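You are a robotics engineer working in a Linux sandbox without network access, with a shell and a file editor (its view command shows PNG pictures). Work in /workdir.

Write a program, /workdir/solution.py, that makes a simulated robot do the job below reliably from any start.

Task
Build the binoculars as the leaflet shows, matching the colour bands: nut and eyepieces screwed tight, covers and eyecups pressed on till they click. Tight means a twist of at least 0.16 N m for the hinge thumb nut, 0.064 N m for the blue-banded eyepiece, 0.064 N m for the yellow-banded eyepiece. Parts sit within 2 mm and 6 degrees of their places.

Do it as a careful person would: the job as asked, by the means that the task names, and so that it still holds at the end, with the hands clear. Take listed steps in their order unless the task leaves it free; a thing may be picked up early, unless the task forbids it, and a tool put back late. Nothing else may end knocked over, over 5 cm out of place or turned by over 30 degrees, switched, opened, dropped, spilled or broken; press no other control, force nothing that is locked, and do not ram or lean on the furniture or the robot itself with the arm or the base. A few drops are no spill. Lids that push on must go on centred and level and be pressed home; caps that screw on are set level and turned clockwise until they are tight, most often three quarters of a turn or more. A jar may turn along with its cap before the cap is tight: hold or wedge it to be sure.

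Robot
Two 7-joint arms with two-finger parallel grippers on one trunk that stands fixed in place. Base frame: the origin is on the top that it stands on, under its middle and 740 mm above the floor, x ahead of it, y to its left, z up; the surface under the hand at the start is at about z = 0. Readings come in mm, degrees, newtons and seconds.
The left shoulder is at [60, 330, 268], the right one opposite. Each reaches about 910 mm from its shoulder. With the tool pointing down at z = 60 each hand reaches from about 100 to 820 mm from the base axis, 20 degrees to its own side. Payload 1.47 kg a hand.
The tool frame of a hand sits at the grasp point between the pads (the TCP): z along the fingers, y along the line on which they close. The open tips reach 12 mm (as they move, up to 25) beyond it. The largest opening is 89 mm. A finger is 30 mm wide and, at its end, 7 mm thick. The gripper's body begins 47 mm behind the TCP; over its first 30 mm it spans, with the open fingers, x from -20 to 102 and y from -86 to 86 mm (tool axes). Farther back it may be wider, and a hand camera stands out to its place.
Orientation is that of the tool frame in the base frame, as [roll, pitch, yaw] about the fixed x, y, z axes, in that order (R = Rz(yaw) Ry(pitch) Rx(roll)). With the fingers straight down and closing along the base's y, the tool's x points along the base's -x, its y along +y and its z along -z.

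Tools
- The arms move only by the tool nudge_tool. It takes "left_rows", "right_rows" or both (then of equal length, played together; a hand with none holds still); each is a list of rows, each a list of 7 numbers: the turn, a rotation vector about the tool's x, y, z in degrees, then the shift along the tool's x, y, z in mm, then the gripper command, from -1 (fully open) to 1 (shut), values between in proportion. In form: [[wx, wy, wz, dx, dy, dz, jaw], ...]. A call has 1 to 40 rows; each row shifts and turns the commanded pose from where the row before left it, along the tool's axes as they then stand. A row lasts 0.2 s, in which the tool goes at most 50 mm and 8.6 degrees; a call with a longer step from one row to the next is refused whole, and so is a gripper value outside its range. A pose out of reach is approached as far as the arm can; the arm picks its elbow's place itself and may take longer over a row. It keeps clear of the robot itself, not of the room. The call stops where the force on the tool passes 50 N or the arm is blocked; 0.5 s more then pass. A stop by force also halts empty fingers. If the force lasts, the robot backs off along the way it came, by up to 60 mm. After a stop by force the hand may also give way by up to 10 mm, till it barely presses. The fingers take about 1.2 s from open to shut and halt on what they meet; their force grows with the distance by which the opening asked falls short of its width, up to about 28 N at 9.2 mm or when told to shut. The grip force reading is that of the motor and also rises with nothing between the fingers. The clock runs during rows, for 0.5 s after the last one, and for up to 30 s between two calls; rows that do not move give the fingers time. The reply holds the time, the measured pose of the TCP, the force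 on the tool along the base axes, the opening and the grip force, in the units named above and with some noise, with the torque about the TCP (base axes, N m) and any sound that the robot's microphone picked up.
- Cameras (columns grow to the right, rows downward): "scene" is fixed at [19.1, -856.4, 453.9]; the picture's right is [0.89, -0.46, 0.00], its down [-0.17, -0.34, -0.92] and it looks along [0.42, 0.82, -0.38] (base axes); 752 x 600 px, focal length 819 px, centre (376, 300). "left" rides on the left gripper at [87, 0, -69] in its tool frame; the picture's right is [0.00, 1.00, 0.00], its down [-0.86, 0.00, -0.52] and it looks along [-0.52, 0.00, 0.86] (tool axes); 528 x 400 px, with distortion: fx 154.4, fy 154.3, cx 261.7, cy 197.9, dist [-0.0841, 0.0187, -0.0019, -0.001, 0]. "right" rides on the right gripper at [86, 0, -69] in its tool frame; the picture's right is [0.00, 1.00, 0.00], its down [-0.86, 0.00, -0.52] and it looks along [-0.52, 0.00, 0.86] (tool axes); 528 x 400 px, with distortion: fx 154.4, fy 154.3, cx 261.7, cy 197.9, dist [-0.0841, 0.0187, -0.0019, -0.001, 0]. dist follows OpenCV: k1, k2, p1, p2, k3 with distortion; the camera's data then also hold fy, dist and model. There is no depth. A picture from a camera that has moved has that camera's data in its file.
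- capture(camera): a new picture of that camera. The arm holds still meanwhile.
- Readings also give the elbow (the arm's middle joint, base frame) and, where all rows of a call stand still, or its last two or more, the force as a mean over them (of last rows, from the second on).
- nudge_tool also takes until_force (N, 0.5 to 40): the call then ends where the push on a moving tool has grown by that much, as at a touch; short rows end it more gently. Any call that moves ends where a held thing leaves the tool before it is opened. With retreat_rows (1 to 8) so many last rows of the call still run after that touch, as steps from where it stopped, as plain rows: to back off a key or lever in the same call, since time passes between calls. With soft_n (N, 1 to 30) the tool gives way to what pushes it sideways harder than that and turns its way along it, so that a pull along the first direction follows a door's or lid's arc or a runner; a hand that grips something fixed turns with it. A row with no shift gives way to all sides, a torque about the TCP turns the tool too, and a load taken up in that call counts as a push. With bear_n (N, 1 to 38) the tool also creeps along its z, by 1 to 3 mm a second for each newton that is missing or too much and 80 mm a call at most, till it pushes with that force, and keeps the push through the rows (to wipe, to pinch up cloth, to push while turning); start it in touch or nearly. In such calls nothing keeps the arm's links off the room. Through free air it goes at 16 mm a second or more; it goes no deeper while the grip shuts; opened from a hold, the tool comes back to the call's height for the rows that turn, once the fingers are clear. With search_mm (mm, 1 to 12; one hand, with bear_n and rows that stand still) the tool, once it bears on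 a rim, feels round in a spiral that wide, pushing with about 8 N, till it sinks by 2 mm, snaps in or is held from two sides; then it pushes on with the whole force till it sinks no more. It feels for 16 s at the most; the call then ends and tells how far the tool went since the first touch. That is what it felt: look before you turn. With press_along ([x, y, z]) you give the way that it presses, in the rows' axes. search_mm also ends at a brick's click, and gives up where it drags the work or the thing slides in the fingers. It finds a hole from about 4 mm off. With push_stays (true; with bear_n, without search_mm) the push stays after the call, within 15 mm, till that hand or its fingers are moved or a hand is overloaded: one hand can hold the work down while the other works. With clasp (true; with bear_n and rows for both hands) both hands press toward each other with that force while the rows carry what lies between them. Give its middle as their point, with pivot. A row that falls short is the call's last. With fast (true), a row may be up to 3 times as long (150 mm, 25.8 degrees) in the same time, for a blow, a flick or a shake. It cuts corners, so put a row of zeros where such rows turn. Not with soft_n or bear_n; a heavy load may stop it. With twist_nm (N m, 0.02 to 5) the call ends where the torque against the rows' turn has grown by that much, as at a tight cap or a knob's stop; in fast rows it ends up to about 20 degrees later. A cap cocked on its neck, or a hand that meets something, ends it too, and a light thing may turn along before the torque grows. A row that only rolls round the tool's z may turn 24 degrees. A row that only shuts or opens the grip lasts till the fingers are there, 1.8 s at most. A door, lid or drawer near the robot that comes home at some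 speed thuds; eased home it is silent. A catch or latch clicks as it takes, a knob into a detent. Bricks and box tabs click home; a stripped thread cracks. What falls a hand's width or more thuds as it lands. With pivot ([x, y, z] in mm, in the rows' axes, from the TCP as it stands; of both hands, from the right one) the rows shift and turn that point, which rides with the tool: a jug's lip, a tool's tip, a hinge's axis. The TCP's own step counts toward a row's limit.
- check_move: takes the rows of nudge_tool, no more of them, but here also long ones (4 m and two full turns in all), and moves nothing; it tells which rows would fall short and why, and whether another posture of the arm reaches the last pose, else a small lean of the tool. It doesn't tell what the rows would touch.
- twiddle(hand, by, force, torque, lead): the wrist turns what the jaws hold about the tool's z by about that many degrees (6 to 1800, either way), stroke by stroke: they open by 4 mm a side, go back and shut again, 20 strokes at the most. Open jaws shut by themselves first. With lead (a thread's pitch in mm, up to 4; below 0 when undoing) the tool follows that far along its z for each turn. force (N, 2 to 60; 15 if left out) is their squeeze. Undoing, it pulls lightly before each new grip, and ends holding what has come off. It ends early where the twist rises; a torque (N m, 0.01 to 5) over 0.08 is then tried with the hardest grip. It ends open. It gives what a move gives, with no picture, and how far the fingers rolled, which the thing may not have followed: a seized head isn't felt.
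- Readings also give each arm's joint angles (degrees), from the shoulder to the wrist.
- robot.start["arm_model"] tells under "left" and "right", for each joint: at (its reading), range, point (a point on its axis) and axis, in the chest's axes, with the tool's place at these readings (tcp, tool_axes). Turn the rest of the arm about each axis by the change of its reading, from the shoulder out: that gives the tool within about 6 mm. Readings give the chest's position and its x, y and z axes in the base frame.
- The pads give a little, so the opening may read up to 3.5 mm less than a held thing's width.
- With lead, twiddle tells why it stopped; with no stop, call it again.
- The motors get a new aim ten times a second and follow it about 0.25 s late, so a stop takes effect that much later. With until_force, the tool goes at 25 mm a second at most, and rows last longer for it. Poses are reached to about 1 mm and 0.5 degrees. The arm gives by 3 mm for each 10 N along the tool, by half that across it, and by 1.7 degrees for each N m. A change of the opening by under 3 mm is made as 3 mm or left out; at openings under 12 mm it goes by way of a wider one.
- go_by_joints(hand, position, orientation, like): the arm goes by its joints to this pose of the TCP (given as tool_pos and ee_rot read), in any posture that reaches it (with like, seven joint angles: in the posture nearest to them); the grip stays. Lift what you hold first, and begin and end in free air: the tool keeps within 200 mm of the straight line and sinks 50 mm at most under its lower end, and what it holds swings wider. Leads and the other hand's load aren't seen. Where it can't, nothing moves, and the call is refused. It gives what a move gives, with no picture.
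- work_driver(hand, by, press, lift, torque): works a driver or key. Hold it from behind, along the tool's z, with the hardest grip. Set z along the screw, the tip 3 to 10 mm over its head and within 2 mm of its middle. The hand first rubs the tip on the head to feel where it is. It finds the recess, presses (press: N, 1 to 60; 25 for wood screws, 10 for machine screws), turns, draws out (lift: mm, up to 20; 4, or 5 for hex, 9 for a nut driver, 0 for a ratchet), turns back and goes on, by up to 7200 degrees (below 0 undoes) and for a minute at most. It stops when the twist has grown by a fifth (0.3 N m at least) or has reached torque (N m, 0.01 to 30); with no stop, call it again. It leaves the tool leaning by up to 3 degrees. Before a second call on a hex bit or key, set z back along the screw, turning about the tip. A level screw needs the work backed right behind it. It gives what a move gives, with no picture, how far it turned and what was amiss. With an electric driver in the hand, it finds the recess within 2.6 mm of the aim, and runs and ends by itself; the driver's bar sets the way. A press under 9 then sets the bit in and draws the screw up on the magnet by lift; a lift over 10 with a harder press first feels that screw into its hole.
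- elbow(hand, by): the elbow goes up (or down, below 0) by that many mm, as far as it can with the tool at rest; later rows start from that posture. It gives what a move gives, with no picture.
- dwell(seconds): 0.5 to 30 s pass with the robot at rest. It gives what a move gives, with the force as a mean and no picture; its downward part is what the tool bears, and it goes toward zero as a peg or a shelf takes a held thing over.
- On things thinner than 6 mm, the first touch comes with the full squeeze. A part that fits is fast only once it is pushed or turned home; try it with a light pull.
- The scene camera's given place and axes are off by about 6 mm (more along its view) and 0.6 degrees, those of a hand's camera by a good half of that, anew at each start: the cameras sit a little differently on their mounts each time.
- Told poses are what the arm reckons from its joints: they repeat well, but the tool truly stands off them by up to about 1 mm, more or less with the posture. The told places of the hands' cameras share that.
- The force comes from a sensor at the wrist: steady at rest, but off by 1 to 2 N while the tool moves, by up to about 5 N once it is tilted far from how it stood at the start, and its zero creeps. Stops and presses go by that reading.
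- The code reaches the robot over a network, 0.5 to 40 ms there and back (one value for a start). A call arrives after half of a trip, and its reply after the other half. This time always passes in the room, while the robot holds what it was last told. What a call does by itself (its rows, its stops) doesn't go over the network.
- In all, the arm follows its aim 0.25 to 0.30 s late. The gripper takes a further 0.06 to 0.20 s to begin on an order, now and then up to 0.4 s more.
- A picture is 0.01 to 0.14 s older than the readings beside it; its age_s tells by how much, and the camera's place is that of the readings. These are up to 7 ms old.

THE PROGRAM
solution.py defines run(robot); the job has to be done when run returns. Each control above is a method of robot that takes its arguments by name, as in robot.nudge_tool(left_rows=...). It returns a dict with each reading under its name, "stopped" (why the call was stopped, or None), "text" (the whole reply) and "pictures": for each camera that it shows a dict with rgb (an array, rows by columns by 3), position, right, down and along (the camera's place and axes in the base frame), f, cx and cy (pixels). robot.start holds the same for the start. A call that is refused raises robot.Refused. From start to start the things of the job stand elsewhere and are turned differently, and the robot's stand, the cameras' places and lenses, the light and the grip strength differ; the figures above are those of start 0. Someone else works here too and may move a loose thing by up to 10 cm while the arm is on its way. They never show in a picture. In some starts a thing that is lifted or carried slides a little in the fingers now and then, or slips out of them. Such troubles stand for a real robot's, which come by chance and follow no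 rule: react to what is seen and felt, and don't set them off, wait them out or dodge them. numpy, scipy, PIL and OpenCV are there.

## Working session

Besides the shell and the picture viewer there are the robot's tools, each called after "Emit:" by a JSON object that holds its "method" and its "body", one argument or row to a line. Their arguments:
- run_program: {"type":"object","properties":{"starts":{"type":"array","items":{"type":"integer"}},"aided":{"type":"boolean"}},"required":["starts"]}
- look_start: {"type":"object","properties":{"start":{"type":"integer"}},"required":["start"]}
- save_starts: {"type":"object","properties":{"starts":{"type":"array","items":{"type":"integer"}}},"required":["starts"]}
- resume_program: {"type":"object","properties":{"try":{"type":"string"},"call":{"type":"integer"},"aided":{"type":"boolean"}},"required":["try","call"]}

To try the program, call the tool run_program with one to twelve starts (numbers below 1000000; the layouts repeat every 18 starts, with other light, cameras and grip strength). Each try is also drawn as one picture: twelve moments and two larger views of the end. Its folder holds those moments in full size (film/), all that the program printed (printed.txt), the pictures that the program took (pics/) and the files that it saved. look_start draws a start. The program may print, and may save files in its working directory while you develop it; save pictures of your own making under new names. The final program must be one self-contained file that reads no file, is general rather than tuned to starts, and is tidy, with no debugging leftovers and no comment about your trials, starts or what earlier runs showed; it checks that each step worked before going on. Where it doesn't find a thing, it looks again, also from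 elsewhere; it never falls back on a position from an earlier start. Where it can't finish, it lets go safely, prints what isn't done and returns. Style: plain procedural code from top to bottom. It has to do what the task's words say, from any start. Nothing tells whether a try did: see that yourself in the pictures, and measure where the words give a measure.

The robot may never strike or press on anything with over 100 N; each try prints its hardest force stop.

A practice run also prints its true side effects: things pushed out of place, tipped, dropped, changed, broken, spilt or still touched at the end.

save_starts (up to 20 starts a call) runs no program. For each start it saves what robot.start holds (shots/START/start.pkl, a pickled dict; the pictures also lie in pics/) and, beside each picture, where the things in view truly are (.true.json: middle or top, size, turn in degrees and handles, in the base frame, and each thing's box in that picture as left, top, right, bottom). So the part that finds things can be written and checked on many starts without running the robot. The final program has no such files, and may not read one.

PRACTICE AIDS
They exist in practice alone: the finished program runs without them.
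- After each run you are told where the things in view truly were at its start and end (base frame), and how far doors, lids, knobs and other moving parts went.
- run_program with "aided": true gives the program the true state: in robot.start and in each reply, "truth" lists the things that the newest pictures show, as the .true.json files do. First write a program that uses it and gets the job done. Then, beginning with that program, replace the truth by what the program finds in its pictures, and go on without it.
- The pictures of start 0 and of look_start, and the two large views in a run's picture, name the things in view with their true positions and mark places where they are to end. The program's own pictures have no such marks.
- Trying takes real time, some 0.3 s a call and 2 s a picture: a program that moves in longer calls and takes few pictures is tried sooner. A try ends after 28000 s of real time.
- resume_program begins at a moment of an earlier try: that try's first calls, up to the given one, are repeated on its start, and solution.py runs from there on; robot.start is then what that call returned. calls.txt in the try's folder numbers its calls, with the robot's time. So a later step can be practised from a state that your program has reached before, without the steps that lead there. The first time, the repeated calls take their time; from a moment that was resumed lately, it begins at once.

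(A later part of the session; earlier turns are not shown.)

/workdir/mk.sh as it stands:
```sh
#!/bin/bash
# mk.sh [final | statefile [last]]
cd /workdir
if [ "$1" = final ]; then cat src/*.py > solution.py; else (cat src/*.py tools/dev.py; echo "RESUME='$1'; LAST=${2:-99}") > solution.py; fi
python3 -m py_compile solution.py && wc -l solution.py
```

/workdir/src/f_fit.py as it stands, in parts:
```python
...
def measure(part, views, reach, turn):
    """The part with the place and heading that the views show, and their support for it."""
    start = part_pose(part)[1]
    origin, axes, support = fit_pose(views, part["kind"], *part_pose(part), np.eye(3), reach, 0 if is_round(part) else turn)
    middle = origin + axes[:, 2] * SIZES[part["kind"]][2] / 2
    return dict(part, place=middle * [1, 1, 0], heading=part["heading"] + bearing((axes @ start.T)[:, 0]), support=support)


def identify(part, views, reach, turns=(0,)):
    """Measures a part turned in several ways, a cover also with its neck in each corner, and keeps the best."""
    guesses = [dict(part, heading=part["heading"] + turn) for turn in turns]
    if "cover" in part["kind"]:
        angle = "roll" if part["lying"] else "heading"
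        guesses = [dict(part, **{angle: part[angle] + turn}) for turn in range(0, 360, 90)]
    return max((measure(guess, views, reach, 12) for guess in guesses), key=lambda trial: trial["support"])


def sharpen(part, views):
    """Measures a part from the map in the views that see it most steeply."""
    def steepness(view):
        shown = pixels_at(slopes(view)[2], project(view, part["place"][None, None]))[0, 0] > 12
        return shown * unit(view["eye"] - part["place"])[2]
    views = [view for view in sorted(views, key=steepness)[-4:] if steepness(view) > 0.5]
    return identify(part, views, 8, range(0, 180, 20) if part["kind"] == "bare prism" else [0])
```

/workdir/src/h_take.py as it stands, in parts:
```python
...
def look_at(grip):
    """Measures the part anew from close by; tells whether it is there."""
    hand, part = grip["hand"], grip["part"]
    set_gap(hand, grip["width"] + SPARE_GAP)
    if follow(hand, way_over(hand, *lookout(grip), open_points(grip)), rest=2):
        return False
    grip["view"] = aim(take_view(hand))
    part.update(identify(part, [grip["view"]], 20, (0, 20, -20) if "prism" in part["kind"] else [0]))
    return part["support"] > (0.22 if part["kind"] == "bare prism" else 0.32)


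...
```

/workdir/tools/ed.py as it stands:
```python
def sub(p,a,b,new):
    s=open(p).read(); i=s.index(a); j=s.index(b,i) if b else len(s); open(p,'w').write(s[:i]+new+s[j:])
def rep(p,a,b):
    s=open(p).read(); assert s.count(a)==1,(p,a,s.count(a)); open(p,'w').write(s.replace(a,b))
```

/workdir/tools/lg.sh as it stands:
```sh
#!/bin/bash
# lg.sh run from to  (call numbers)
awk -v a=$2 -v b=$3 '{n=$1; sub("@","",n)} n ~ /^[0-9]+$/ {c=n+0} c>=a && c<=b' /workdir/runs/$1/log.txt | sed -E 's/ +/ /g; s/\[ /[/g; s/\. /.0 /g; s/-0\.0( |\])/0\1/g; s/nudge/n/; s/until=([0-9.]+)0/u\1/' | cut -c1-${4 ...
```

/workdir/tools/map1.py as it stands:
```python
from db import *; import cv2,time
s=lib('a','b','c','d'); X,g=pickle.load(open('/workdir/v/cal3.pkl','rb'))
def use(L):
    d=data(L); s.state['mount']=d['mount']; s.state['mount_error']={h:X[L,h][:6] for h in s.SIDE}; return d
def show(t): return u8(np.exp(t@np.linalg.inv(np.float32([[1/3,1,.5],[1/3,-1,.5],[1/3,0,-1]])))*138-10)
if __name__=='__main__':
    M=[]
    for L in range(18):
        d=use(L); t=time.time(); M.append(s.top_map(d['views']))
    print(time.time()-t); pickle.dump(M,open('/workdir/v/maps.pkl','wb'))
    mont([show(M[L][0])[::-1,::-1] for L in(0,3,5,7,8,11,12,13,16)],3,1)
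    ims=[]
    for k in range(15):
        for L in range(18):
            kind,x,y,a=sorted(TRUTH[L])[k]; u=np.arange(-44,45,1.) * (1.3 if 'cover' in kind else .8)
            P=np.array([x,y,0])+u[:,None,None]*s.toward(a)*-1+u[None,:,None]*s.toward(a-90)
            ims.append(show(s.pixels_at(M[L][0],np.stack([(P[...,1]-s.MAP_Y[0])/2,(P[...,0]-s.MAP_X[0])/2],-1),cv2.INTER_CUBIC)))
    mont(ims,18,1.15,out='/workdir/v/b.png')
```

```bash
cd /workdir/tools && time python3 fit1.py 2>&1 | tail -40
```

```text
5 blue eyepiece 407.0 -160.0 [0.22 0.21] 90 0.71
7 mounted prism 283.0 15.0 [ -0.62 -12.04] 38 0.36
14 mounted prism 391.0 39.0 [-0.84 -2.13] -22 0.41
15 MISS bare prism 339.0 93.0 [(array([ 296.23, -109.55,    0.  ]), np.float32(0.94060016)), (array([324.87,  82.92,   0.  ]), np.float32(0.92480624))]
11.974267721176147
collar           fit [0.87 0.98] sup [0.6  0.68 0.76] bias [ 0.33 -0.03  0.  ] err [0.99 1.86] [0. 0.]
red ring         fit [0.98 0.99] sup [0.63 0.67 0.72] bias [-0.01  0.24  0.  ] err [0.67 1.25] [0. 0.]
mounted prism    fit [0.84 0.94] sup [0.36 0.62 0.72] bias [ 0.43  0.22 -0.19] err [0.85 1.73] [0.39 0.88]
bare prism       fit [0.83 0.94] sup [0.24 0.33 0.5 ] bias [-0.07  0.37 -0.16] err [0.94 2.27] [1.4  3.44]
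dioptre ring     fit [0.79 0.9 ] sup [0.55 0.71 0.82] bias [-0.03 -0.09  0.  ] err [0.77 1.46] [0. 0.]
nut              fit [0.84 0.92] sup [0.46 0.57 0.64] bias [-0.08  0.09  0.  ] err [0.69 1.85] [0. 0.]
blue cover       fit [0.86 0.93] sup [0.48 0.53 0.61] bias [ 0.01  0.06 -0.25] err [0.75 1.22] [0.4  0.88]
blue eyepiece    fit [0.85 0.95] sup [0.63 0.68 0.75] bias [ 0.31 -0.47 -0.36] err [0.72 1.14] [0.6  1.43]
eyecup           fit [0.97 0.99] sup [0.66 0.73 0.77] bias [-0.02  0.06  0.  ] err [0.93 1.57] [0. 0.]
yellow cover     fit [0.85 0.93] sup [0.5  0.54 0.59] bias [-0.01  0.34 -0.09] err [0.81 1.43] [0.36 0.81]
yellow eyepiece  fit [0.88 0.92] sup [0.65 0.71 0.75] bias [ 0.02  0.06 -0.39] err [0.46 1.28] [0.58 0.89]
real	4m1.326s
user	4m10.480s
sys	0m1.174s
```

```bash
cd /workdir && python3 - <<'EOF'
import sys; sys.path.insert(0,'tools')
from ed import *
sub('src/f_fit.py','def identify','def sharpen','''def identify(part, views, reach):
    """Measures a part, trying a prism at every heading and a cover with its neck in each corner."""
    angle = "roll" if part["lying"] else "heading"
    turns = range(-80, 100, 20) if "prism" in part["kind"] else (0, 90, -90, 180) if "cover" in part["kind"] else [0]
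    trials = [measure(dict(part, **{angle: part[angle] + turn}), views, reach, 12) for turn in turns]
    return trials[np.argmax([trial["support"] - min(abs(turn), 60) / 3000 for trial, turn in zip(trials, turns)])]


''')
rep('src/f_fit.py',', views, 8, range(0, 180, 20) if part["kind"] == "bare prism" else [0])',', views, 8)')
rep('src/h_take.py',', 20, (0, 20, -20) if "prism" in part["kind"] else [0]))',', 20))')
EOF
./mk.sh
```

```text
1332 solution.py
```

Emit:
{"method": "run_program", "body": {
  "starts": [0,1,2,3,4,6,7,8,10,12,14,15],
  "aided": true
}}

```text
start 0: the program ran to its end; ended at 858 s after 425 calls; force stops 0; side effects: none; picture: runs/031_start0/film.png
truly, at the start (base frame, mm): hinge collar middle [410.0, 177.0, 7.0], turned 132.0 degrees; red hinge ring middle [388.0, -234.0, 5.0], turned -170.0 degrees; mounted prism middle [215.0, 195.0, 10.0], turned -47.0 degrees; bare prism middle [333.0, 180.0, 10.0], turned -53.0 degrees; dioptre ring middle [255.0, 339.0, 5.0], turned 156.0 degrees; mounted prism middle [393.0, -154.0, 10.0], turned 120.0 degrees; bare prism middle [404.0, -423.0, 10.0], turned -170.0 degrees; dioptre ring middle [410.0, -327.0, 5.0], turned -97.0 degrees; hinge thumb nut middle [112.0, -84.0, 7.0], turned -93.0 degrees; blue-banded prism cover middle [407.0, 16.0, 29.0], turned -116.0 degrees; blue-banded eyepiece middle [334.0, -171.0, 12.0], turned 135.0 degrees; rubber eyecup middle [108.0, 204.0, 9.0], turned -23.0 degrees; yellow-banded prism cover middle [277.0, -363.0, 29.0], turned 39.0 degrees; yellow-banded eyepiece middle [182.0, -222.0, 12.0], turned -157.0 degrees; rubber eyecup middle [429.0, -89.0, 9.0], turned 156.0 degrees; binocular body middle [316.0, -50.0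, 57.0], turned -90.0 degrees
truly, at the end (base frame, mm): hinge collar middle [317.0, -50.0, 79.0], turned 41.0 degrees; red hinge ring middle [317.0, -50.0, 91.0], turned 94.0 degrees; mounted prism middle [215.0, 195.0, 10.0], turned -47.0 degrees; bare prism middle [333.0, 180.0, 10.0], turned -53.0 degrees; dioptre ring middle [255.0, 339.0, 5.0], turned 156.0 degrees; mounted prism middle [393.0, -154.0, 10.0], turned 120.0 degrees; bare prism middle [404.0, -423.0, 10.0], turned -170.0 degrees; dioptre ring middle [410.0, -327.0, 5.0], turned -97.0 degrees; hinge thumb nut middle [316.0, -50.0, 105.0], turned 61.0 degrees; blue-banded prism cover middle [407.0, 16.0, 29.0], turned -116.0 degrees; blue-banded eyepiece middle [334.0, -171.0, 12.0], turned 135.0 degrees; rubber eyecup middle [108.0, 204.0, 9.0], turned -23.0 degrees; yellow-banded prism cover middle [277.0, -363.0, 29.0], turned 39.0 degrees; yellow-banded eyepiece middle [182.0, -222.0, 12.0], turned -157.0 degrees; rubber eyecup middle [429.0, -89.0, 9.0], turned 156.0 degrees
Not fitted: nut, mounted prism, mounted prism, bare prism, bare prism, blue cover, yellow cover, blue eyepiece, yellow eyepiece, dioptre ring, dioptre ring, eyecup, eyecup

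start 1: the program ran to its end; ended at 901 s after 475 calls; force stops 0; side effects: none; picture: runs/031_start1/film.png
truly, at the start (base frame, mm): hinge collar middle [411.0, 106.0, 7.0], turned -173.0 degrees; red hinge ring middle [243.0, -137.0, 5.0], turned -106.0 degrees; mounted prism middle [230.0, 337.0, 10.0], turned 45.0 degrees; bare prism middle [339.0, 224.0, 10.0], turned 158.0 degrees; dioptre ring middle [451.0, 231.0, 5.0], turned 139.0 degrees; mounted prism middle [169.0, 34.0, 10.0], turned -142.0 degrees; bare prism middle [488.0, -193.0, 10.0], turned -122.0 degrees; dioptre ring middle [182.0, -310.0, 5.0], turned 130.0 degrees; hinge thumb nut middle [297.0, -174.0, 7.0], turned 153.0 degrees; blue-banded prism cover middle [449.0, 393.0, 29.0], turned 72.0 degrees; blue-banded eyepiece middle [232.0, 123.0, 12.0], turned 79.0 degrees; rubber eyecup middle [405.0, -119.0, 9.0], turned -32.0 degrees; yellow-banded prism cover middle [365.0, -356.0, 29.0], turned 43.0 degrees; yellow-banded eyepiece middle [174.0, -132.0, 12.0], turned -62.0 degrees; rubber eyecup middle [397.0, -37.0, 9.0], turned 160.0 degrees; binocular body middle [316.0, 0.0, 57.0], turned -90.0 degrees
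truly, at the end (base frame, mm): red hinge ring middle [316.0, 0.0, 91.0], turned -31.0 degrees; mounted prism middle [230.0, 337.0, 10.0], turned 45.0 degrees; bare prism middle [339.0, 224.0, 10.0], turned 158.0 degrees; dioptre ring middle [451.0, 231.0, 5.0], turned 139.0 degrees; mounted prism middle [169.0, 34.0, 10.0], turned -142.0 degrees; bare prism middle [488.0, -193.0, 10.0], turned -122.0 degrees; dioptre ring middle [182.0, -310.0, 5.0], turned 130.0 degrees; hinge thumb nut middle [315.0, 0.0, 103.0], turned 15.0 degrees; blue-banded prism cover middle [449.0, 393.0, 29.0], turned 72.0 degrees; blue-banded eyepiece middle [232.0, 123.0, 12.0], turned 79.0 degrees; rubber eyecup middle [405.0, -119.0, 9.0], turned -32.0 degrees; yellow-banded prism cover middle [365.0, -356.0, 29.0], turned 43.0 degrees; yellow-banded eyepiece middle [174.0, -132.0, 12.0], turned -62.0 degrees; rubber eyecup middle [397.0, -37.0, 9.0], turned 160.0 degrees
Not fitted: nut, mounted prism, mounted prism, bare prism, bare prism, blue cover, yellow cover, blue eyepiece, yellow eyepiece, dioptre ring, dioptre ring, eyecup, eyecup

start 2: the program ran to its end; ended at 858 s after 358 calls; force stops 0; side effects: none; picture: runs/031_start2/film.png
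truly, at the start (base frame, mm): hinge collar middle [499.0, 238.0, 7.0], turned 168.0 degrees; red hinge ring middle [434.0, -379.0, 5.0], turned -117.0 degrees; mounted prism middle [333.0, 194.0, 10.0], turned 56.0 degrees; bare prism middle [237.0, -65.0, 10.0], turned -145.0 degrees; dioptre ring middle [305.0, 93.0, 5.0], turned 4.0 degrees; mounted prism middle [217.0, -2.0, 10.0], turned -24.0 degrees; bare prism middle [453.0, -58.0, 10.0], turned -60.0 degrees; dioptre ring middle [308.0, -206.0, 5.0], turned 115.0 degrees; hinge thumb nut middle [374.0, -193.0, 7.0], turned -8.0 degrees; blue-banded prism cover middle [405.0, 63.0, 29.0], turned -146.0 degrees; blue-banded eyepiece middle [352.0, 285.0, 12.0], turned 83.0 degrees; rubber eyecup middle [200.0, 180.0, 9.0], turned -149.0 degrees; yellow-banded prism cover middle [223.0, -202.0, 29.0], turned -123.0 degrees; yellow-banded eyepiece middle [415.0, -149.0, 12.0], turned -6.0 degrees; rubber eyecup middle [265.0, -417.0, 9.0], turned -82.0 degrees; binocular body middle [316.0, -50.0, 57.0], turned -90.0 degrees
truly, at the end (base frame, mm): hinge collar middle [316.0, -51.0, 79.0], turned 79.0 degrees; red hinge ring middle [316.0, -51.0, 91.0], turned 93.0 degrees; bare prism middle [237.0, -65.0, 10.0], turned -145.0 degrees; mounted prism middle [217.0, -2.0, 10.0], turned -24.0 degrees; bare prism middle [453.0, -58.0, 10.0], turned -60.0 degrees; dioptre ring middle [308.0, -206.0, 5.0], turned 115.0 degrees; hinge thumb nut middle [316.0, -51.0, 105.0], turned -93.0 degrees; blue-banded prism cover middle [405.0, 63.0, 29.0], turned -146.0 degrees; blue-banded eyepiece middle [352.0, 285.0, 12.0], turned 83.0 degrees; rubber eyecup middle [200.0, 180.0, 9.0], turned -149.0 degrees;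 yellow-banded prism cover middle [223.0, -202.0, 29.0], turned -123.0 degrees; yellow-banded eyepiece middle [415.0, -149.0, 12.0], turned -6.0 degrees; rubber eyecup middle [265.0, -417.0, 9.0], turned -82.0 degrees
Not fitted: nut, mounted prism, mounted prism, bare prism, bare prism, blue cover, yellow cover, blue eyepiece, yellow eyepiece, dioptre ring, dioptre ring, eyecup, eyecup

start 3: the program ran to its end; ended at 720 s after 339 calls; force stops 0; side effects: none; picture: runs/031_start3/film.png
truly, at the start (base frame, mm): hinge collar middle [278.0, 322.0, 7.0], turned -72.0 degrees; red hinge ring middle [255.0, -103.0, 5.0], turned -45.0 degrees; mounted prism middle [306.0, 200.0, 10.0], turned 52.0 degrees; bare prism middle [243.0, -25.0, 10.0], turned -73.0 degrees; dioptre ring middle [417.0, 47.0, 5.0], turned 89.0 degrees; mounted prism middle [411.0, -132.0, 10.0], turned -16.0 degrees; bare prism middle [369.0, 175.0, 10.0], turned -105.0 degrees; dioptre ring middle [313.0, -75.0, 5.0], turned 164.0 degrees; hinge thumb nut middle [444.0, 196.0, 7.0], turned -5.0 degrees; blue-banded prism cover middle [440.0, 297.0, 29.0], turned 29.0 degrees; blue-banded eyepiece middle [174.0, 345.0, 12.0], turned -127.0 degrees; rubber eyecup middle [332.0, 294.0, 9.0], turned 22.0 degrees; yellow-banded prism cover middle [317.0, -307.0, 29.0], turned -47.0 degrees; yellow-banded eyepiece middle [176.0, 20.0, 12.0], turned -174.0 degrees; rubber eyecup middle [420.0, -239.0, 9.0], turned -68.0 degrees; binocular leaflet middle [636.0, -14.0, 133.0], turned -94.0 degrees
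truly, at the end (base frame, mm): hinge collar middle [315.0, 50.0, 79.0], turned -103.0 degrees; red hinge ring middle [315.0, 50.0, 91.0], turned -151.0 degrees; mounted prism middle [306.0, 200.0, 10.0], turned 52.0 degrees; bare prism middle [243.0, -25.0, 10.0], turned -73.0 degrees; dioptre ring middle [417.0, 47.0, 5.0], turned 89.0 degrees; mounted prism middle [411.0, -132.0, 10.0], turned -16.0 degrees; bare prism middle [369.0, 175.0, 10.0], turned -105.0 degrees; dioptre ring middle [313.0, -75.0, 5.0], turned 164.0 degrees; hinge thumb nut middle [315.0, 50.0, 105.0], turned -53.0 degrees; blue-banded prism cover middle [440.0, 297.0, 29.0], turned 29.0 degrees; rubber eyecup middle [332.0, 294.0, 9.0], turned 22.0 degrees; yellow-banded prism cover middle [325.0, -208.0, 29.0], turned -64.0 degrees; yellow-banded eyepiece middle [176.0, 20.0, 12.0], turned -174.0 degrees; rubber eyecup middle [420.0, -239.0, 9.0], turned -68.0 degrees; ribbed grip ring middle [355.0, -890.0, 13.0], turned -90.0 degrees
Not fitted: nut, mounted prism, mounted prism, bare prism, bare prism, blue cover, yellow cover, blue eyepiece, yellow eyepiece, dioptre ring, dioptre ring, eyecup, eyecup

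start 4: the program ran to its end; ended at 2446 s after 1226 calls; force stops 0; side effects: none; picture: runs/031_start4/film.png
truly, at the start (base frame, mm): hinge collar middle [217.0, -200.0, 7.0], turned 4.0 degrees; red hinge ring middle [405.0, -108.0, 5.0], turned -47.0 degrees; mounted prism middle [463.0, -37.0, 10.0], turned 5.0 degrees; bare prism middle [234.0, 309.0, 10.0], turned 17.0 degrees; dioptre ring middle [161.0, 273.0, 5.0], turned -77.0 degrees; mounted prism middle [149.0, -93.0, 10.0], turned -170.0 degrees; bare prism middle [503.0, -353.0, 10.0], turned 169.0 degrees; dioptre ring middle [238.0, -11.0, 5.0], turned 16.0 degrees; hinge thumb nut middle [234.0, -271.0, 7.0], turned -14.0 degrees; blue-banded prism cover middle [125.0, 93.0, 29.0], turned -156.0 degrees; blue-banded eyepiece middle [386.0, -187.0, 12.0], turned 15.0 degrees; rubber eyecup middle [224.0, 97.0, 9.0], turned 158.0 degrees; yellow-banded prism cover middle [412.0, -277.0, 29.0], turned 27.0 degrees; yellow-banded eyepiece middle [359.0, 121.0, 12.0], turned 90.0 degrees; rubber eyecup middle [327.0, -230.0, 9.0], turned -19.0 degrees; binocular leaflet middle [614.0, -25.0, 133.0], turned -94.0 degrees
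truly, at the end (base frame, mm): red hinge ring middle [316.0, -49.0, 91.0], turned -124.0 degrees; mounted prism middle [308.0, -86.0, 77.0], turned -180.0 degrees; bare prism middle [384.0, -81.0, 23.0], turned -6.0 degrees; dioptre ring middle [447.0, -89.0, 17.0], turned 123.0 degrees; hinge thumb nut middle [315.0, -49.0, 103.0], turned -77.0 degrees; blue-banded prism cover middle [315.0, -3.0, 94.0], turned -90.0 degrees; blue-banded eyepiece middle [304.0, -13.0, 127.0], turned 156.0 degrees; rubber eyecup middle [199.0, -691.0, 9.0], turned 70.0 degrees; yellow-banded prism cover middle [398.0, -93.0, 32.0], turned -96.0 degrees; rubber eyecup middle [304.0, -13.0, 149.0], turned 55.0 degrees
Not fitted: eyecup

start 6: the program ran to its end; ended at 629 s after 327 calls; force stops 0; side effects: none; picture: runs/031_start6/film.png
truly, at the start (base frame, mm): hinge collar middle [408.0, 288.0, 7.0], turned -179.0 degrees; red hinge ring middle [455.0, -289.0, 5.0], turned -103.0 degrees; mounted prism middle [300.0, 325.0, 10.0], turned 154.0 degrees; bare prism middle [350.0, 247.0, 10.0], turned -68.0 degrees; dioptre ring middle [188.0, 60.0, 5.0], turned -89.0 degrees; mounted prism middle [373.0, -114.0, 10.0], turned -8.0 degrees; bare prism middle [276.0, -259.0, 10.0], turned -37.0 degrees; dioptre ring middle [391.0, -231.0, 5.0], turned 97.0 degrees; hinge thumb nut middle [425.0, -128.0, 7.0], turned 9.0 degrees; blue-banded prism cover middle [76.0, 176.0, 29.0], turned -98.0 degrees; blue-banded eyepiece middle [266.0, 196.0, 12.0], turned 86.0 degrees; rubber eyecup middle [377.0, 24.0, 9.0], turned -148.0 degrees; yellow-banded prism cover middle [193.0, -293.0, 29.0], turned 104.0 degrees; yellow-banded eyepiece middle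 [152.0, -65.0, 12.0], turned -119.0 degrees; rubber eyecup middle [85.0, -65.0, 9.0], turned -163.0 degrees; binocular body middle [266.0, 0.0, 57.0], turned -90.0 degrees
truly, at the end (base frame, mm): hinge collar middle [266.0, 0.0, 79.0], turned 164.0 degrees; red hinge ring middle [266.0, 0.0, 91.0], turned -104.0 degrees; dioptre ring middle [188.0, 60.0, 5.0], turned -89.0 degrees; mounted prism middle [373.0, -114.0, 10.0], turned -8.0 degrees; bare prism middle [276.0, -259.0, 10.0], turned -37.0 degrees; dioptre ring middle [391.0, -231.0, 5.0], turned 97.0 degrees; hinge thumb nut middle [266.0, 0.0, 105.0], turned 169.0 degrees; blue-banded prism cover middle [76.0, 176.0, 29.0], turned -98.0 degrees; rubber eyecup middle [377.0, 24.0, 9.0], turned -148.0 degrees; yellow-banded prism cover middle [193.0, -293.0, 29.0], turned 104.0 degrees; yellow-banded eyepiece middle [152.0, -65.0, 12.0], turned -119.0 degrees; rubber eyecup middle [85.0, -65.0, 9.0], turned -163.0 degrees; ribbed grip ring middle [305.0, -940.0, 13.0], turned -90.0 degrees
Not fitted: nut, mounted prism, mounted prism, bare prism, bare prism, blue cover, yellow cover, blue eyepiece, yellow eyepiece, dioptre ring, dioptre ring, eyecup, eyecup

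start 7: the program ran to its end; ended at 259 s after 123 calls; force stops 0; side effects: lens swabs was pushed out of place; picture: runs/031_start7/film.png
truly, at the start (base frame, mm): hinge collar middle [505.0, 273.0, 7.0], turned 122.0 degrees; red hinge ring middle [270.0, -156.0, 5.0], turned -97.0 degrees; mounted prism middle [283.0, 15.0, 10.0], turned 0.0 degrees; bare prism middle [96.0, 28.0, 10.0], turned 149.0 degrees; dioptre ring middle [282.0, 244.0, 5.0], turned 157.0 degrees; mounted prism middle [394.0, -344.0, 10.0], turned -176.0 degrees; bare prism middle [33.0, -168.0, 10.0], turned -109.0 degrees; dioptre ring middle [345.0, -150.0, 5.0], turned 83.0 degrees; hinge thumb nut middle [321.0, 139.0, 7.0], turned -63.0 degrees; blue-banded prism cover middle [201.0, 356.0, 29.0], turned -108.0 degrees; blue-banded eyepiece middle [163.0, 233.0, 12.0], turned 54.0 degrees; rubber eyecup middle [133.0, 159.0, 9.0], turned 153.0 degrees; yellow-banded prism cover middle [339.0, -242.0, 29.0], turned 108.0 degrees; yellow-banded eyepiece middle [119.0, -188.0, 12.0], turned -93.0 degrees; rubber eyecup middle [284.0, -339.0, 9.0], turned 41.0 degrees; binocular leaflet middle [520.0, -66.0, 133.0], turned -96.0 degrees
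truly, at the end (base frame, mm): red hinge ring middle [270.0, -156.0, 5.0], turned -97.0 degrees; mounted prism middle [283.0, 15.0, 10.0], turned 0.0 degrees; bare prism middle [96.0, 28.0, 10.0], turned 149.0 degrees; dioptre ring middle [282.0, 244.0, 5.0], turned 157.0 degrees; mounted prism middle [394.0, -344.0, 10.0], turned -176.0 degrees; bare prism middle [33.0, -168.0, 10.0], turned -109.0 degrees; dioptre ring middle [345.0, -150.0, 5.0], turned 83.0 degrees; hinge thumb nut middle [318.0, 141.0, 7.0], turned -60.0 degrees; blue-banded prism cover middle [201.0, 356.0, 29.0], turned -108.0 degrees; blue-banded eyepiece middle [163.0, 233.0, 12.0], turned 54.0 degrees; rubber eyecup middle [133.0, 159.0, 9.0], turned 153.0 degrees; yellow-banded prism cover middle [339.0, -242.0, 29.0], turned 108.0 degrees; yellow-banded eyepiece middle [119.0, -188.0, 12.0], turned -93.0 degrees; rubber eyecup middle [284.0, -339.0, 9.0], turned 41.0 degrees; ribbed grip ring middle [255.0, -940.0, 13.0], turned -90.0 degrees
Not fitted: collar, red ring, nut, mounted prism, mounted prism, bare prism, bare prism, blue cover, yellow cover, blue eyepiece, yellow eyepiece, dioptre ring, dioptre ring, eyecup, eyecup

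start 8: the program ran to its end; ended at 875 s after 452 calls; force stops 2, the hardest at 82 N; side effects: lens swabs was pushed out of place; picture: runs/031_start8/film.png
truly, at the start (base frame, mm): hinge collar middle [241.0, 367.0, 7.0], turned 144.0 degrees; red hinge ring middle [228.0, -17.0, 5.0], turned -30.0 degrees; mounted prism middle [113.0, 17.0, 10.0], turned 27.0 degrees; bare prism middle [121.0, 166.0, 10.0], turned -69.0 degrees; dioptre ring middle [311.0, 278.0, 5.0], turned -80.0 degrees; mounted prism middle [304.0, 106.0, 10.0], turned 13.0 degrees; bare prism middle [351.0, 197.0, 10.0], turned -46.0 degrees; dioptre ring middle [335.0, -171.0, 5.0], turned -19.0 degrees; hinge thumb nut middle [282.0, -240.0, 7.0], turned -151.0 degrees; blue-banded prism cover middle [206.0, 471.0, 29.0], turned 151.0 degrees; blue-banded eyepiece middle [284.0, 12.0, 12.0], turned -74.0 degrees; rubber eyecup middle [120.0, 81.0, 9.0], turned -80.0 degrees; yellow-banded prism cover middle [138.0, -167.0, 29.0], turned -15.0 degrees; yellow-banded eyepiece middle [292.0, -82.0, 12.0], turned 119.0 degrees; rubber eyecup middle [258.0, -178.0, 9.0], turned -108.0 degrees; binocular leaflet middle [506.0, 33.0, 133.0], turned -93.0 degrees
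truly, at the end (base frame, mm): red hinge ring middle [216.0, 101.0, 91.0], turned 29.0 degrees; mounted prism middle [113.0, 17.0, 10.0], turned 27.0 degrees; bare prism middle [121.0, 166.0, 10.0], turned -69.0 degrees; dioptre ring middle [272.0, 304.0, 5.0], turned -32.0 degrees; mounted prism middle [279.0, 121.0, 10.0], turned 67.0 degrees; bare prism middle [253.0, 262.0, 10.0], turned -12.0 degrees; dioptre ring middle [335.0, -171.0, 5.0], turned -19.0 degrees; hinge thumb nut middle [216.0, 101.0, 104.0], turned 55.0 degrees; blue-banded prism cover middle [206.0, 471.0, 29.0], turned 151.0 degrees; blue-banded eyepiece middle [284.0, 12.0, 12.0], turned -74.0 degrees; rubber eyecup middle [120.0, 81.0, 9.0], turned -80.0 degrees; yellow-banded prism cover middle [138.0, -167.0, 29.0], turned -15.0 degrees; yellow-banded eyepiece middle [292.0, -82.0, 12.0], turned 119.0 degrees; rubber eyecup middle [258.0, -178.0, 9.0], turned -108.0 degrees; ribbed grip ring middle [255.0, -840.0, 13.0], turned -90.0 degrees; sealed lens paper pack middle [560.0, -720.0, 23.0], turned -85.0 degrees
Not fitted: nut, mounted prism, mounted prism, bare prism, bare prism, blue cover, yellow cover, blue eyepiece, yellow eyepiece, dioptre ring, dioptre ring, eyecup, eyecup

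start 10: the program ran to its end; ended at 902 s after 413 calls; force stops 0; side effects: none; picture: runs/031_start10/film.png
truly, at the start (base frame, mm): hinge collar middle [355.0, 222.0, 7.0], turned 87.0 degrees; red hinge ring middle [397.0, -86.0, 5.0], turned -21.0 degrees; mounted prism middle [106.0, 55.0, 10.0], turned -98.0 degrees; bare prism middle [394.0, 314.0, 10.0], turned -155.0 degrees; dioptre ring middle [180.0, 250.0, 5.0], turned 123.0 degrees; mounted prism middle [277.0, -208.0, 10.0], turned -49.0 degrees; bare prism middle [493.0, -209.0, 10.0], turned 93.0 degrees; dioptre ring middle [247.0, -92.0, 5.0], turned 20.0 degrees; hinge thumb nut middle [135.0, -162.0, 7.0], turned -7.0 degrees; blue-banded prism cover middle [277.0, 114.0, 29.0], turned 100.0 degrees; blue-banded eyepiece middle [469.0, -89.0, 12.0], turned -20.0 degrees; rubber eyecup middle [472.0, -33.0, 9.0], turned -92.0 degrees; yellow-banded prism cover middle [395.0, -275.0, 29.0], turned 3.0 degrees; yellow-banded eyepiece middle [358.0, 75.0, 12.0], turned 147.0 degrees; rubber eyecup middle [427.0, 74.0, 9.0], turned -95.0 degrees; binocular body middle [316.0, -50.0, 57.0], turned -90.0 degrees
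truly, at the end (base frame, mm): hinge collar middle [316.0, -50.0, 79.0], turned -39.0 degrees; red hinge ring middle [316.0, -50.0, 91.0], turned -114.0 degrees; mounted prism middle [106.0, 55.0, 10.0], turned -98.0 degrees; bare prism middle [394.0, 314.0, 10.0], turned -155.0 degrees; dioptre ring middle [180.0, 250.0, 5.0], turned 123.0 degrees; bare prism middle [493.0, -209.0, 10.0], turned 93.0 degrees; dioptre ring middle [247.0, -92.0, 5.0], turned 20.0 degrees; hinge thumb nut middle [316.0, -50.0, 105.0], turned 55.0 degrees; blue-banded prism cover middle [277.0, 114.0, 29.0], turned 100.0 degrees; blue-banded eyepiece middle [469.0, -89.0, 12.0], turned -20.0 degrees; rubber eyecup middle [472.0, -33.0, 9.0], turned -92.0 degrees; yellow-banded prism cover middle [395.0, -275.0, 29.0], turned 3.0 degrees; yellow-banded eyepiece middle [358.0, 75.0, 12.0], turned 147.0 degrees; rubber eyecup middle [427.0, 74.0, 9.0], turned -95.0 degrees
Not fitted: nut, mounted prism, mounted prism, bare prism, bare prism, blue cover, yellow cover, blue eyepiece, yellow eyepiece, dioptre ring, dioptre ring, eyecup, eyecup

start 12: the program ran to its end; ended at 1621 s after 1033 calls; force stops 0; side effects: none; picture: runs/031_start12/film.png
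truly, at the start (base frame, mm): hinge collar middle [467.0, 139.0, 7.0], turned 158.0 degrees; red hinge ring middle [447.0, -157.0, 5.0], turned 110.0 degrees; mounted prism middle [309.0, 291.0, 10.0], turned 89.0 degrees; bare prism middle [189.0, 261.0, 10.0], turned 160.0 degrees; dioptre ring middle [192.0, 162.0, 5.0], turned 144.0 degrees; mounted prism middle [121.0, 68.0, 10.0], turned 84.0 degrees; bare prism middle [372.0, -55.0, 10.0], turned -77.0 degrees; dioptre ring middle [114.0, -59.0, 5.0], turned -81.0 degrees; hinge thumb nut middle [398.0, 82.0, 7.0], turned -118.0 degrees; blue-banded prism cover middle [341.0, 478.0, 29.0], turned 103.0 degrees; blue-banded eyepiece middle [487.0, 489.0, 12.0], turned 157.0 degrees; rubber eyecup middle [462.0, 264.0, 9.0], turned -2.0 degrees; yellow-banded prism cover middle [180.0, -201.0, 29.0], turned -1.0 degrees; yellow-banded eyepiece middle [501.0, -77.0, 12.0], turned 105.0 degrees; rubber eyecup middle [299.0, -90.0, 9.0], turned 150.0 degrees; sealed swab pack middle [665.0, 550.0, 25.0], turned -82.0 degrees
truly, at the end (base frame, mm): red hinge ring middle [316.0, 151.0, 91.0], turned 176.0 degrees; mounted prism middle [315.0, 115.0, 73.0], turned 0.0 degrees; bare prism middle [324.0, 104.0, 93.0], turned 90.0 degrees; dioptre ring middle [192.0, 162.0, 5.0], turned 144.0 degrees; mounted prism middle [315.0, 186.0, 73.0], turned -180.0 degrees; bare prism middle [325.0, 196.0, 93.0], turned -90.0 degrees; dioptre ring middle [114.0, -59.0, 5.0], turned -81.0 degrees; hinge thumb nut middle [316.0, 151.0, 103.0], turned -11.0 degrees; blue-banded prism cover middle [375.0, 577.0, 30.0], turned 127.0 degrees; blue-banded eyepiece middle [487.0, 489.0, 12.0], turned 157.0 degrees; rubber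 eyecup middle [462.0, 264.0, 9.0], turned -2.0 degrees; yellow-banded prism cover middle [180.0, -201.0, 29.0], turned -1.0 degrees; yellow-banded eyepiece middle [501.0, -77.0, 12.0], turned 105.0 degrees; rubber eyecup middle [299.0, -90.0, 9.0], turned 150.0 degrees; ribbed grip ring middle [355.0, -790.0, 13.0], turned -90.0 degrees
Not fitted: blue cover, yellow cover, blue eyepiece, yellow eyepiece, dioptre ring, dioptre ring, eyecup, eyecup

start 14: the program ran to its end; ended at 920 s after 444 calls; force stops 0; side effects: none; picture: runs/031_start14/film.png
truly, at the start (base frame, mm): hinge collar middle [391.0, 148.0, 7.0], turned -24.0 degrees; red hinge ring middle [403.0, -181.0, 5.0], turned 150.0 degrees; mounted prism middle [301.0, 224.0, 10.0], turned -94.0 degrees; bare prism middle [344.0, 329.0, 10.0], turned 34.0 degrees; dioptre ring middle [196.0, 56.0, 5.0], turned 152.0 degrees; mounted prism middle [391.0, 39.0, 10.0], turned 173.0 degrees; bare prism middle [374.0, 98.0, 10.0], turned -82.0 degrees; dioptre ring middle [534.0, -214.0, 5.0], turned 179.0 degrees; hinge thumb nut middle [467.0, -96.0, 7.0], turned 168.0 degrees; blue-banded prism cover middle [256.0, 411.0, 29.0], turned -49.0 degrees; blue-banded eyepiece middle [460.0, 235.0, 12.0], turned 75.0 degrees; rubber eyecup middle [149.0, 168.0, 9.0], turned -43.0 degrees; yellow-banded prism cover middle [206.0, -36.0, 29.0], turned -51.0 degrees; yellow-banded eyepiece middle [385.0, -67.0, 12.0], turned 147.0 degrees; rubber eyecup middle [455.0, 125.0, 9.0], turned 51.0 degrees; binocular leaflet middle [620.0, 35.0, 133.0], turned -87.0 degrees
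truly, at the end (base frame, mm): hinge collar middle [317.0, 50.0, 79.0], turned 51.0 degrees; red hinge ring middle [317.0, 50.0, 91.0], turned -121.0 degrees; mounted prism middle [301.0, 224.0, 10.0], turned -94.0 degrees; bare prism middle [344.0, 329.0, 10.0], turned 34.0 degrees; dioptre ring middle [196.0, 56.0, 5.0], turned 152.0 degrees; mounted prism middle [391.0, 39.0, 10.0], turned 173.0 degrees; bare prism middle [374.0, 98.0, 10.0], turned -82.0 degrees; dioptre ring middle [534.0, -214.0, 5.0], turned 179.0 degrees; hinge thumb nut middle [317.0, 50.0, 105.0], turned 8.0 degrees; blue-banded prism cover middle [256.0, 411.0, 29.0], turned -49.0 degrees; blue-banded eyepiece middle [460.0, 235.0, 12.0], turned 75.0 degrees; rubber eyecup middle [149.0, 168.0, 9.0], turned -43.0 degrees; yellow-banded prism cover middle [206.0, -36.0, 29.0], turned -51.0 degrees; yellow-banded eyepiece middle [385.0, -67.0, 12.0], turned 147.0 degrees; rubber eyecup middle [455.0, 125.0, 9.0], turned 51.0 degrees; ribbed grip ring middle [355.0, -890.0, 13.0], turned -90.0 degrees
Not fitted: nut, mounted prism, mounted prism, bare prism, bare prism, blue cover, yellow cover, blue eyepiece, yellow eyepiece, dioptre ring, dioptre ring, eyecup, eyecup

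start 15: the program ran to its end; ended at 1050 s after 480 calls; force stops 0; side effects: none; picture: runs/031_start15/film.png
truly, at the start (base frame, mm): hinge collar middle [240.0, 219.0, 7.0], turned -105.0 degrees; red hinge ring middle [120.0, 154.0, 5.0], turned 21.0 degrees; mounted prism middle [190.0, 62.0, 10.0], turned -37.0 degrees; bare prism middle [339.0, 93.0, 10.0], turned 34.0 degrees; dioptre ring middle [115.0, 254.0, 5.0], turned -51.0 degrees; mounted prism middle [103.0, -8.0, 10.0], turned -49.0 degrees; bare prism middle [298.0, -111.0, 10.0], turned 10.0 degrees; dioptre ring middle [379.0, -179.0, 5.0], turned 86.0 degrees; hinge thumb nut middle [163.0, -70.0, 7.0], turned 126.0 degrees; blue-banded prism cover middle [334.0, 382.0, 29.0], turned -68.0 degrees; blue-banded eyepiece middle [179.0, -14.0, 12.0], turned -36.0 degrees; rubber eyecup middle [343.0, 186.0, 9.0], turned 142.0 degrees; yellow-banded prism cover middle [376.0, -26.0, 29.0], turned 37.0 degrees; yellow-banded eyepiece middle [309.0, -175.0, 12.0], turned -31.0 degrees; rubber eyecup middle [410.0, 86.0, 9.0], turned -149.0 degrees; binocular body middle [266.0, 50.0, 57.0], turned -90.0 degrees
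truly, at the end (base frame, mm): hinge collar middle [266.0, 51.0, 79.0], turned -16.0 degrees; red hinge ring middle [266.0, 51.0, 91.0], turned 34.0 degrees; mounted prism middle [265.0, 87.0, 73.0], turned 180.0 degrees; bare prism middle [339.0, 93.0, 10.0], turned 34.0 degrees; dioptre ring middle [115.0, 254.0, 5.0], turned -51.0 degrees; mounted prism middle [265.0, 15.0, 73.0], turned -180.0 degrees; bare prism middle [275.0, 97.0, 93.0], turned 90.0 degrees; dioptre ring middle [379.0, -179.0, 5.0], turned 86.0 degrees; hinge thumb nut middle [266.0, 51.0, 103.0], turned 154.0 degrees; blue-banded prism cover middle [334.0, 382.0, 29.0], turned -68.0 degrees; blue-banded eyepiece middle [179.0, -14.0, 12.0], turned -36.0 degrees; rubber eyecup middle [343.0, 186.0, 9.0], turned 142.0 degrees; yellow-banded prism cover middle [376.0, -26.0, 29.0], turned 37.0 degrees; yellow-banded eyepiece middle [309.0, -175.0, 12.0], turned -31.0 degrees; rubber eyecup middle [410.0, 86.0, 9.0], turned -149.0 degrees; ribbed grip ring middle [305.0, -890.0, 13.0], turned -90.0 degrees
Not fitted: bare prism, blue cover, yellow cover, blue eyepiece, yellow eyepiece, dioptre ring, dioptre ring, eyecup, eyecup
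```

```bash
cd /workdir; grep -E '^@' runs/031_start0/log.txt | sed -E 's/ +/ /g; s/\[ /[/g' | cut -c1-130 | sed -n 17,27p; tools/lg.sh 031_start0 118 185 150 | sed -E 's/STOP.*/STOP/' | grep -v truth
```

```text
@90 209s choose_grip nut [0. 0. 103.3] [0] -> <left seat nut [112.8 -84.4] 0 spec[45. 0. 0. 2.5 0. ] c0.3> cpu0
@93 218s look_at <left seat nut [112.6 -84.1] 0 spec[45. 0. 0. 2.5 0. ] c0.3> -> True cpu0
@100 225s take <left seat nut [112.6 -84.2] 0 spec[45. 0. 0. 2.5 0. ] c0.3 held[0.1 -0. 27.8]> -> True cpu0
@105 232s feel_in <left seat nut [112.6 -84.2] 0 spec[45. 0. 0. 2.5 0. ] c0.3 held[0.1 -0. 27.8]> [316.3 -49.9 131.3] [89. -0. 0.]
@135 319s screw_tight <left seat nut [112.6 -84.2] 0 spec[45. 0. 0. 2.5 0. ] c0.3 held[0.1 -0. 27.8]> 0.00 -> False cpu0
@135 319s fasten <left seat nut [112.6 -84.2] 0 spec[45. 0. 0. 2.5 0. ] c0.3 held[0.1 -0. 27.8]> [0. 0. 103.3] 0.00 -> False cpu0
@143 331s take_back <left seat nut [112.6 -84.2] 0 spec[45. 0. 0. 2.5 0. ] c0.3 held[0.1 -0. 27.8]> [316.1 -49.7 131.4] [89. -0. 0
@174 392s take_stock [14] -> None cpu19
@176 417s choose_grip nut [0. 0. 103.3] [1] -> <left move nut [645. 316.9] 0 spec[0. 45. -12. 7. -7.] c5.5> cpu1
@179 424s look_at <left move nut [621.2 296.8] 0 spec[0. 45. -12. 7. -7.] c5.5> -> False cpu0
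@210 482s take_stock [14] -> None cpu18
 118 271s l n13 [316.3 -49.4 131.9] [85.4 -0.1 0.0 ] F [-0.1 0.3 -0.1] M [-0.04, -0.01, 0.0] gap 32.8 q [35 5 21 128 -2 47 143] 
 119 272s l n1 [316.1 -49.2 133.2] [85.1 -0.1 0.0 ] F [-0.1 0.0 -0.3] M [-0.01, 0.0, -0.01] gap 32.8 
 120 273s l n1 [316.0 -49.2 133.2] [85.3 -0.1 -0.1] F [-0.8 0.2 -0.2] M [-0.02, -0.08, -0.01] gap 23.5 
 121 282s l n24 twist=0.08 [316.1 -49.3 132.1] [157.6 0.2 -0.1] F [-0.3 0.3 0.1] M [-0.05, -0.04, 0.0] gap 23.5 
 122 284s l n1 [316.6 -49.8 132.7] [157.6 0.2 -0.1] F [-0.2 0.1 0.0 ] M [-0.01, -0.02, 0.01] gap 32.5 
 123 287s l n13 [316.3 -49.3 132.6] [85.2 -0.1 -0.3] F [-0.1 0.4 0.0 ] M [-0.06, -0.01, 0.0] gap 32.5 q [36 5 21 128 -3 47 143] 
 124 288s l n1 [316.4 -49.4 132.7] [85.0 -0.1 -0.2] F [-0.1 0.2 0.1] M [-0.02, 0.0, 0.01] gap 32.5 
 125 289s l n1 [315.6 -50.5 132.8] [85.0 -0.1 -0.2] F [-0.3 -0.1 0.2] M [-0.01, -0.02, 0.0] gap 24.1 
 126 297s l n24 twist=0.08 [315.5 -50.1 132.8] [157.3 -0.2 0.0 ] F [0.4 0.9 -0.4] M [-0.04, -0.03, 0.02] gap 24.1 
 127 299s l n1 [316.4 -50.4 132.7] [157.3 -0.2 -0.1] F [-0.4 0.2 0.2] M [-0.02, -0.05, 0.0] gap 32.8 
 128 302s l n13 [315.9 -50.5 132.6] [84.7 -0.1 -0.2] F [-0.1 0.1 0.0 ] M [-0.01, 0.0, 0.0] gap 32.8 q [36 5 20 128 -3 47 143] 
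 129 303s l n1 [316.6 -49.4 133.6] [84.5 0.1 0.3] F [-0.3 0.4 -0.2] M [-0.07, -0.04, 0.0] gap 32.8 
 130 304s l n1 [316.4 -49.4 133.6] [84.5 0.1 0.3] F [-0.6 0.4 -0.1] M [-0.09, -0.03, 0.0] gap 24.1 
 131 312s l n23 twist=0.08 [315.8 -49.0 133.5] [168.8 0.4 0.1] F [0.0 0.4 0.1] M [-0.06, 0.01, 0.01] gap 24.1 
 132 314s l n1 [316.1 -49.5 133.1] [168.8 0.4 0.1] F [-0.2 0.5 0.2] M [-0.07, -0.03, 0.01] gap 33.6 
 133 317s l n13 [316.3 -49.4 133.1] [85.7 0.1 0.3] F [-0.1 0.1 0.0 ] M [-0.02, -0.02, 0.01] gap 33.6 q [36 5 20 128 -2 48 143] 
 134 318s l n1 [316.9 -49.9 134.9] [85.6 -0.2 -0.3] F [-0.2 0.2 -0.3] M [-0.03, -0.03, 0.01] gap 33.6 
 135 319s l n1 [315.6 -50.1 136.0 ] [85.6 -0.2 -0.2] F [-1.7 0.7 4.2] M [0.02, 0.06, 0.02] gap 0.0 
@135 319s screw_tight <left seat nut [112.6 -84.2] 0 spec[45.0 0.0 0.0 2.5 0.0 ] c0.3 held[0.1 0 27.8]> 0.00 -> False cpu0
@135 319s fasten <left seat nut [112.6 -84.2] 0 spec[45.0 0.0 0.0 2.5 0.0 ] c0.3 held[0.1 0 27.8]> [0.0 0.0 103.3] 0.00 -> False cpu0
 136 321s l n1 [315.4 -50.0 135.9] [85.6 -0.1 -0.2] F [0.0 0.3 0.1] M [-0.04, 0.01, 0.01] gap 36.1 
 137 322s l n4 [316.4 -49.0 181.3] [89.1 0 0.1] F [-0.5 0.3 -0.2] M [-0.04, -0.06, 0.0] gap 36.1 
 138 326s l n16 u4.0 [316.5 -49.6 132.7] [89.1 0 0.1] F [0.0 0.6 0.1] M [-0.09, 0.0, 0.01] gap 36.1 
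 139 327s l n1 [316.4 -49.5 132.6] [89.1 0 0.2] F [0.0 0.6 0.2] M [-0.07, 0.03, 0.01] gap 24.1 
 140 328s l n14 u3.0 [316.2 -49.2 132.6] [89.1 0 0.2] F [-0.4 0.5 0.1] M [-0.05, 0.01, 0.0] gap 24.1 STOP
 142 329s l n1 [316.6 -49.5 132.9] [89.1 -0.1 0.2] F [-0.2 0.3 -0.1] M [-0.04, -0.02, 0.0] gap 35.6 
 143 331s l n5 [316.7 -49.7 187.7] [89.1 -0.1 0.2] F [0.0 0.3 -0.2] M [-0.05, -0.01, 0.0] gap 35.6 
@143 331s take_back <left seat nut [112.6 -84.2] 0 spec[45.0 0.0 0.0 2.5 0.0 ] c0.3 held[0.1 0 27.8]> [316.1 -49.7 131.4] [89.0 0 0.] -> True cpu0
 144 332s l n1 [316.5 -49.5 187.7] [89.1 -0.1 0.2] F [-0.1 0.7 0.1] M [-0.1, 0.0, 0.0] gap 88.5 
 145 340s l n36 [241.4 194.3 226.9] [-165.0 -0.2 0 ] F [0.0 0.5 0.0 ] M [-0.08, 0.0, 0.0] gap 88.5 q [54 -54 -13 157 -11 76 -116] 
 147 344s l n15 [271.5 536.3 227.9] [-120.2 -0.2 0.3] F [-0.1 0.2 -0.1] M [-0.02, -0.01, 0.01] gap 88.5 q [9 -50 -43 146 -32 77 -134] 
 149 347s l n10 [399.4 363.5 226.3] [-135.0 -0.2 0.1] F [-0.3 0.3 -0.2] M [-0.05, -0.04, 0.0] gap 88.5 q [36 -32 -36 141 -20 67 -123] 
 151 351s l n19 [301.2 436.9 225.6] [-10.3 0.2 0.1] F [0.1 0.2 0.1] M [-0.03, 0.01, 0.0] gap 88.5 q [-1 -45 -19 153 -14 71 -21] 
 153 354s l n13 [310.3 141.2 225.8] [0.0 -0.2 0.4] F [0.0 0.4 0.1] M [-0.05, 0.0, 0.01] gap 88.5 q [22 -32 14 145 8 66 30] 
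 155 356s l n7 [195.7 122.6 224.7] [19.8 0.3 0.1] F [-0.1 0.3 -0.2] M [-0.04, -0.01, 0.01] gap 88.5 
 157 359s l n10 [182.8 44.6 226.2] [-30.1 -0.2 -0.1] F [0.1 0.0 -0.2] M [-0.01, 0.02, -0.01] gap 88.5 q [40 -34 23 146 14 67 24] 
 159 365s l n26 [250.7 659.7 320.6] [60.0 0 -0.1] F [-0.1 0.1 -0.1] M [-0.03, 0.0, 0.0] gap 88.5 q [-26 -22 -28 121 -10 79 10] 
 160 366s r n1 [249.6 -658.5 320.6] [-59.8 0.5 0.2] F [-0.1 0.4 0.4] M [-0.07, -0.02, 0.01] gap 88.5 
 161 374s r n32 [240.8 -151.0 225.7] [165.3 -0.1 -0.2] F [0.0 0.2 0.8] M [-0.02, 0.01, 0.01] gap 88.5 q [80 -52 -28 153 -22 76 -98] 
 163 377s r n14 [271.5 -493.1 226.5] [120.1 -0.3 0.1] F [-0.3 0.4 0.2] M [-0.06, -0.04, 0.01] gap 88.5 q [27 -67 -46 149 -42 90 -115] 
 165 380s r n10 [399.2 -319.5 226.3] [135.1 -0.1 0.0 ] F [-0.1 0.4 0.3] M [-0.06, -0.01, 0.01] gap 88.5 q [64 -44 -51 140 -34 74 -103] 
 167 384s r n19 [301.9 -393.8 226.2] [10.2 0.1 -0.2] F [-0.2 0.3 0.1] M [-0.05, -0.02, 0.01] gap 88.8 q [20 -53 -28 154 -23 77 -2] 
 169 387s r n13 [309.7 -98.6 224.8] [0.2 0.2 -0.1] F [-0.2 0.4 0.2] M [-0.05, -0.03, 0.01] gap 88.5 q [47 -25 -4 142 -2 63 44] 
 171 389s r n7 [195.4 -78.7 225.6] [-19.9 0.1 0.2] F [0.4 0.2 0.4] M [-0.03, 0.06, 0.01] gap 88.8 
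 173 392s r n10 [182.1 -1.6 226.2] [29.9 0 -0.3] F [-0.2 0.7 0.5] M [-0.1, -0.03, 0.0] gap 88.8 q [61 -23 8 140 3 64 37] 
@174 392s take_stock [14] -> None cpu19

 <eyecup [428.6 -88.8] 0 fit0.99 sup0.74> 
 <eyecup [108.7 203.3] 0 fit0.98 sup0.72> 
 <mounted prism [392.5 -154.6] 120 fit0.97 sup0.61> 
 <bare prism [333.9 180.4] 130 fit0.96 sup0.26> 
 <mounted prism [215.2 194.2] 133 fit0.96 sup0.55> 
 <blue eyepiece [333.8 -171.3] 314 fit0.95 sup0.67 lying0> 
 <yellow cover [276.1 -363.0 ] 16 fit0.94 sup0.57 lying0> 
 <dioptre ring [409.8 -327.3] 0 fit0.94 sup0.74> 
 <yellow eyepiece [182.8 -221.9] 24 fit0.92 sup0.70 lying0> 
 <dioptre ring [254.2 339.2] 0 fit0.92 sup0.73> 
 <blue cover [406.8 14.8] 223 fit0.91 sup0.50 lying0> 
 <bare prism [404.1 -424.2] 9 fit0.91 sup0.33> 
 <nut [645.0 316.9] 0 fit0.66 sup0.50>
 175 417s r n27 [250.9 -658.6 322.0 ] [-59.8 0.1 0.1] F [0.0 0.3 0.5] M [-0.05, 0.01, 0.01] gap 88.8 q [-4 -29 -44 120 -20 82 19] 
@176 417s choose_grip nut [0.0 0.0 103.3] [1] -> <left move nut [645.0 316.9] 0 spec[0.0 45.0 -12.0 7.0 -7.] c5.5> cpu1
 177 419s l n1 [250.4 660.0 320.6] [60.0 0 -0.1] F [0.1 0.5 0.0 ] M [-0.08, 0.02, 0.01] gap 35.6 
 178 424s l n22 [644.1 316.4 123.1] [0.0 0 -0.1] F [0.0 0.2 -0.3] M [-0.02, 0.0, 0.01] gap 35.6 q [4 28 -4 97 2 55 0] 
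@179 424s look_at <left move nut [621.2 296.8] 0 spec[0.0 45.0 -12.0 7.0 -7.] c5.5> -> False cpu0
 looked <nut [621.2 296.8] 0 fit0.66 sup0.26>
 180 425s l n1 [644.0 316.4 123.1] [0.0 0 -0.1] F [0.0 0.2 -0.3] M [-0.01, 0.01, 0.01] gap 88.8 
 181 431s l n26 [242.1 151.1 211.0 ] [-165.2 0 -0.1] F [0.0 0.2 0.0 ] M [-0.03, 0.0, 0.0] gap 88.8 q [37 -45 6 156 5 68 -125] 
 183 435s l n14 [270.7 494.0 211.3] [-120.0 0.1 -0.2] F [0.2 0.4 0.1] M [-0.06, 0.03, 0.01] gap 88.8 q [-10 -45 -24 154 -18 70 -141] 
 185 437s l n10 [399.2 319.3 211.1] [-134.9 0.1 -0.1] F [0.0 0.5 0.0 ] M [-0.09, 0.01, 0.01] gap 88.8 q [14 -25 -11 143 -5 61 -129] 
```

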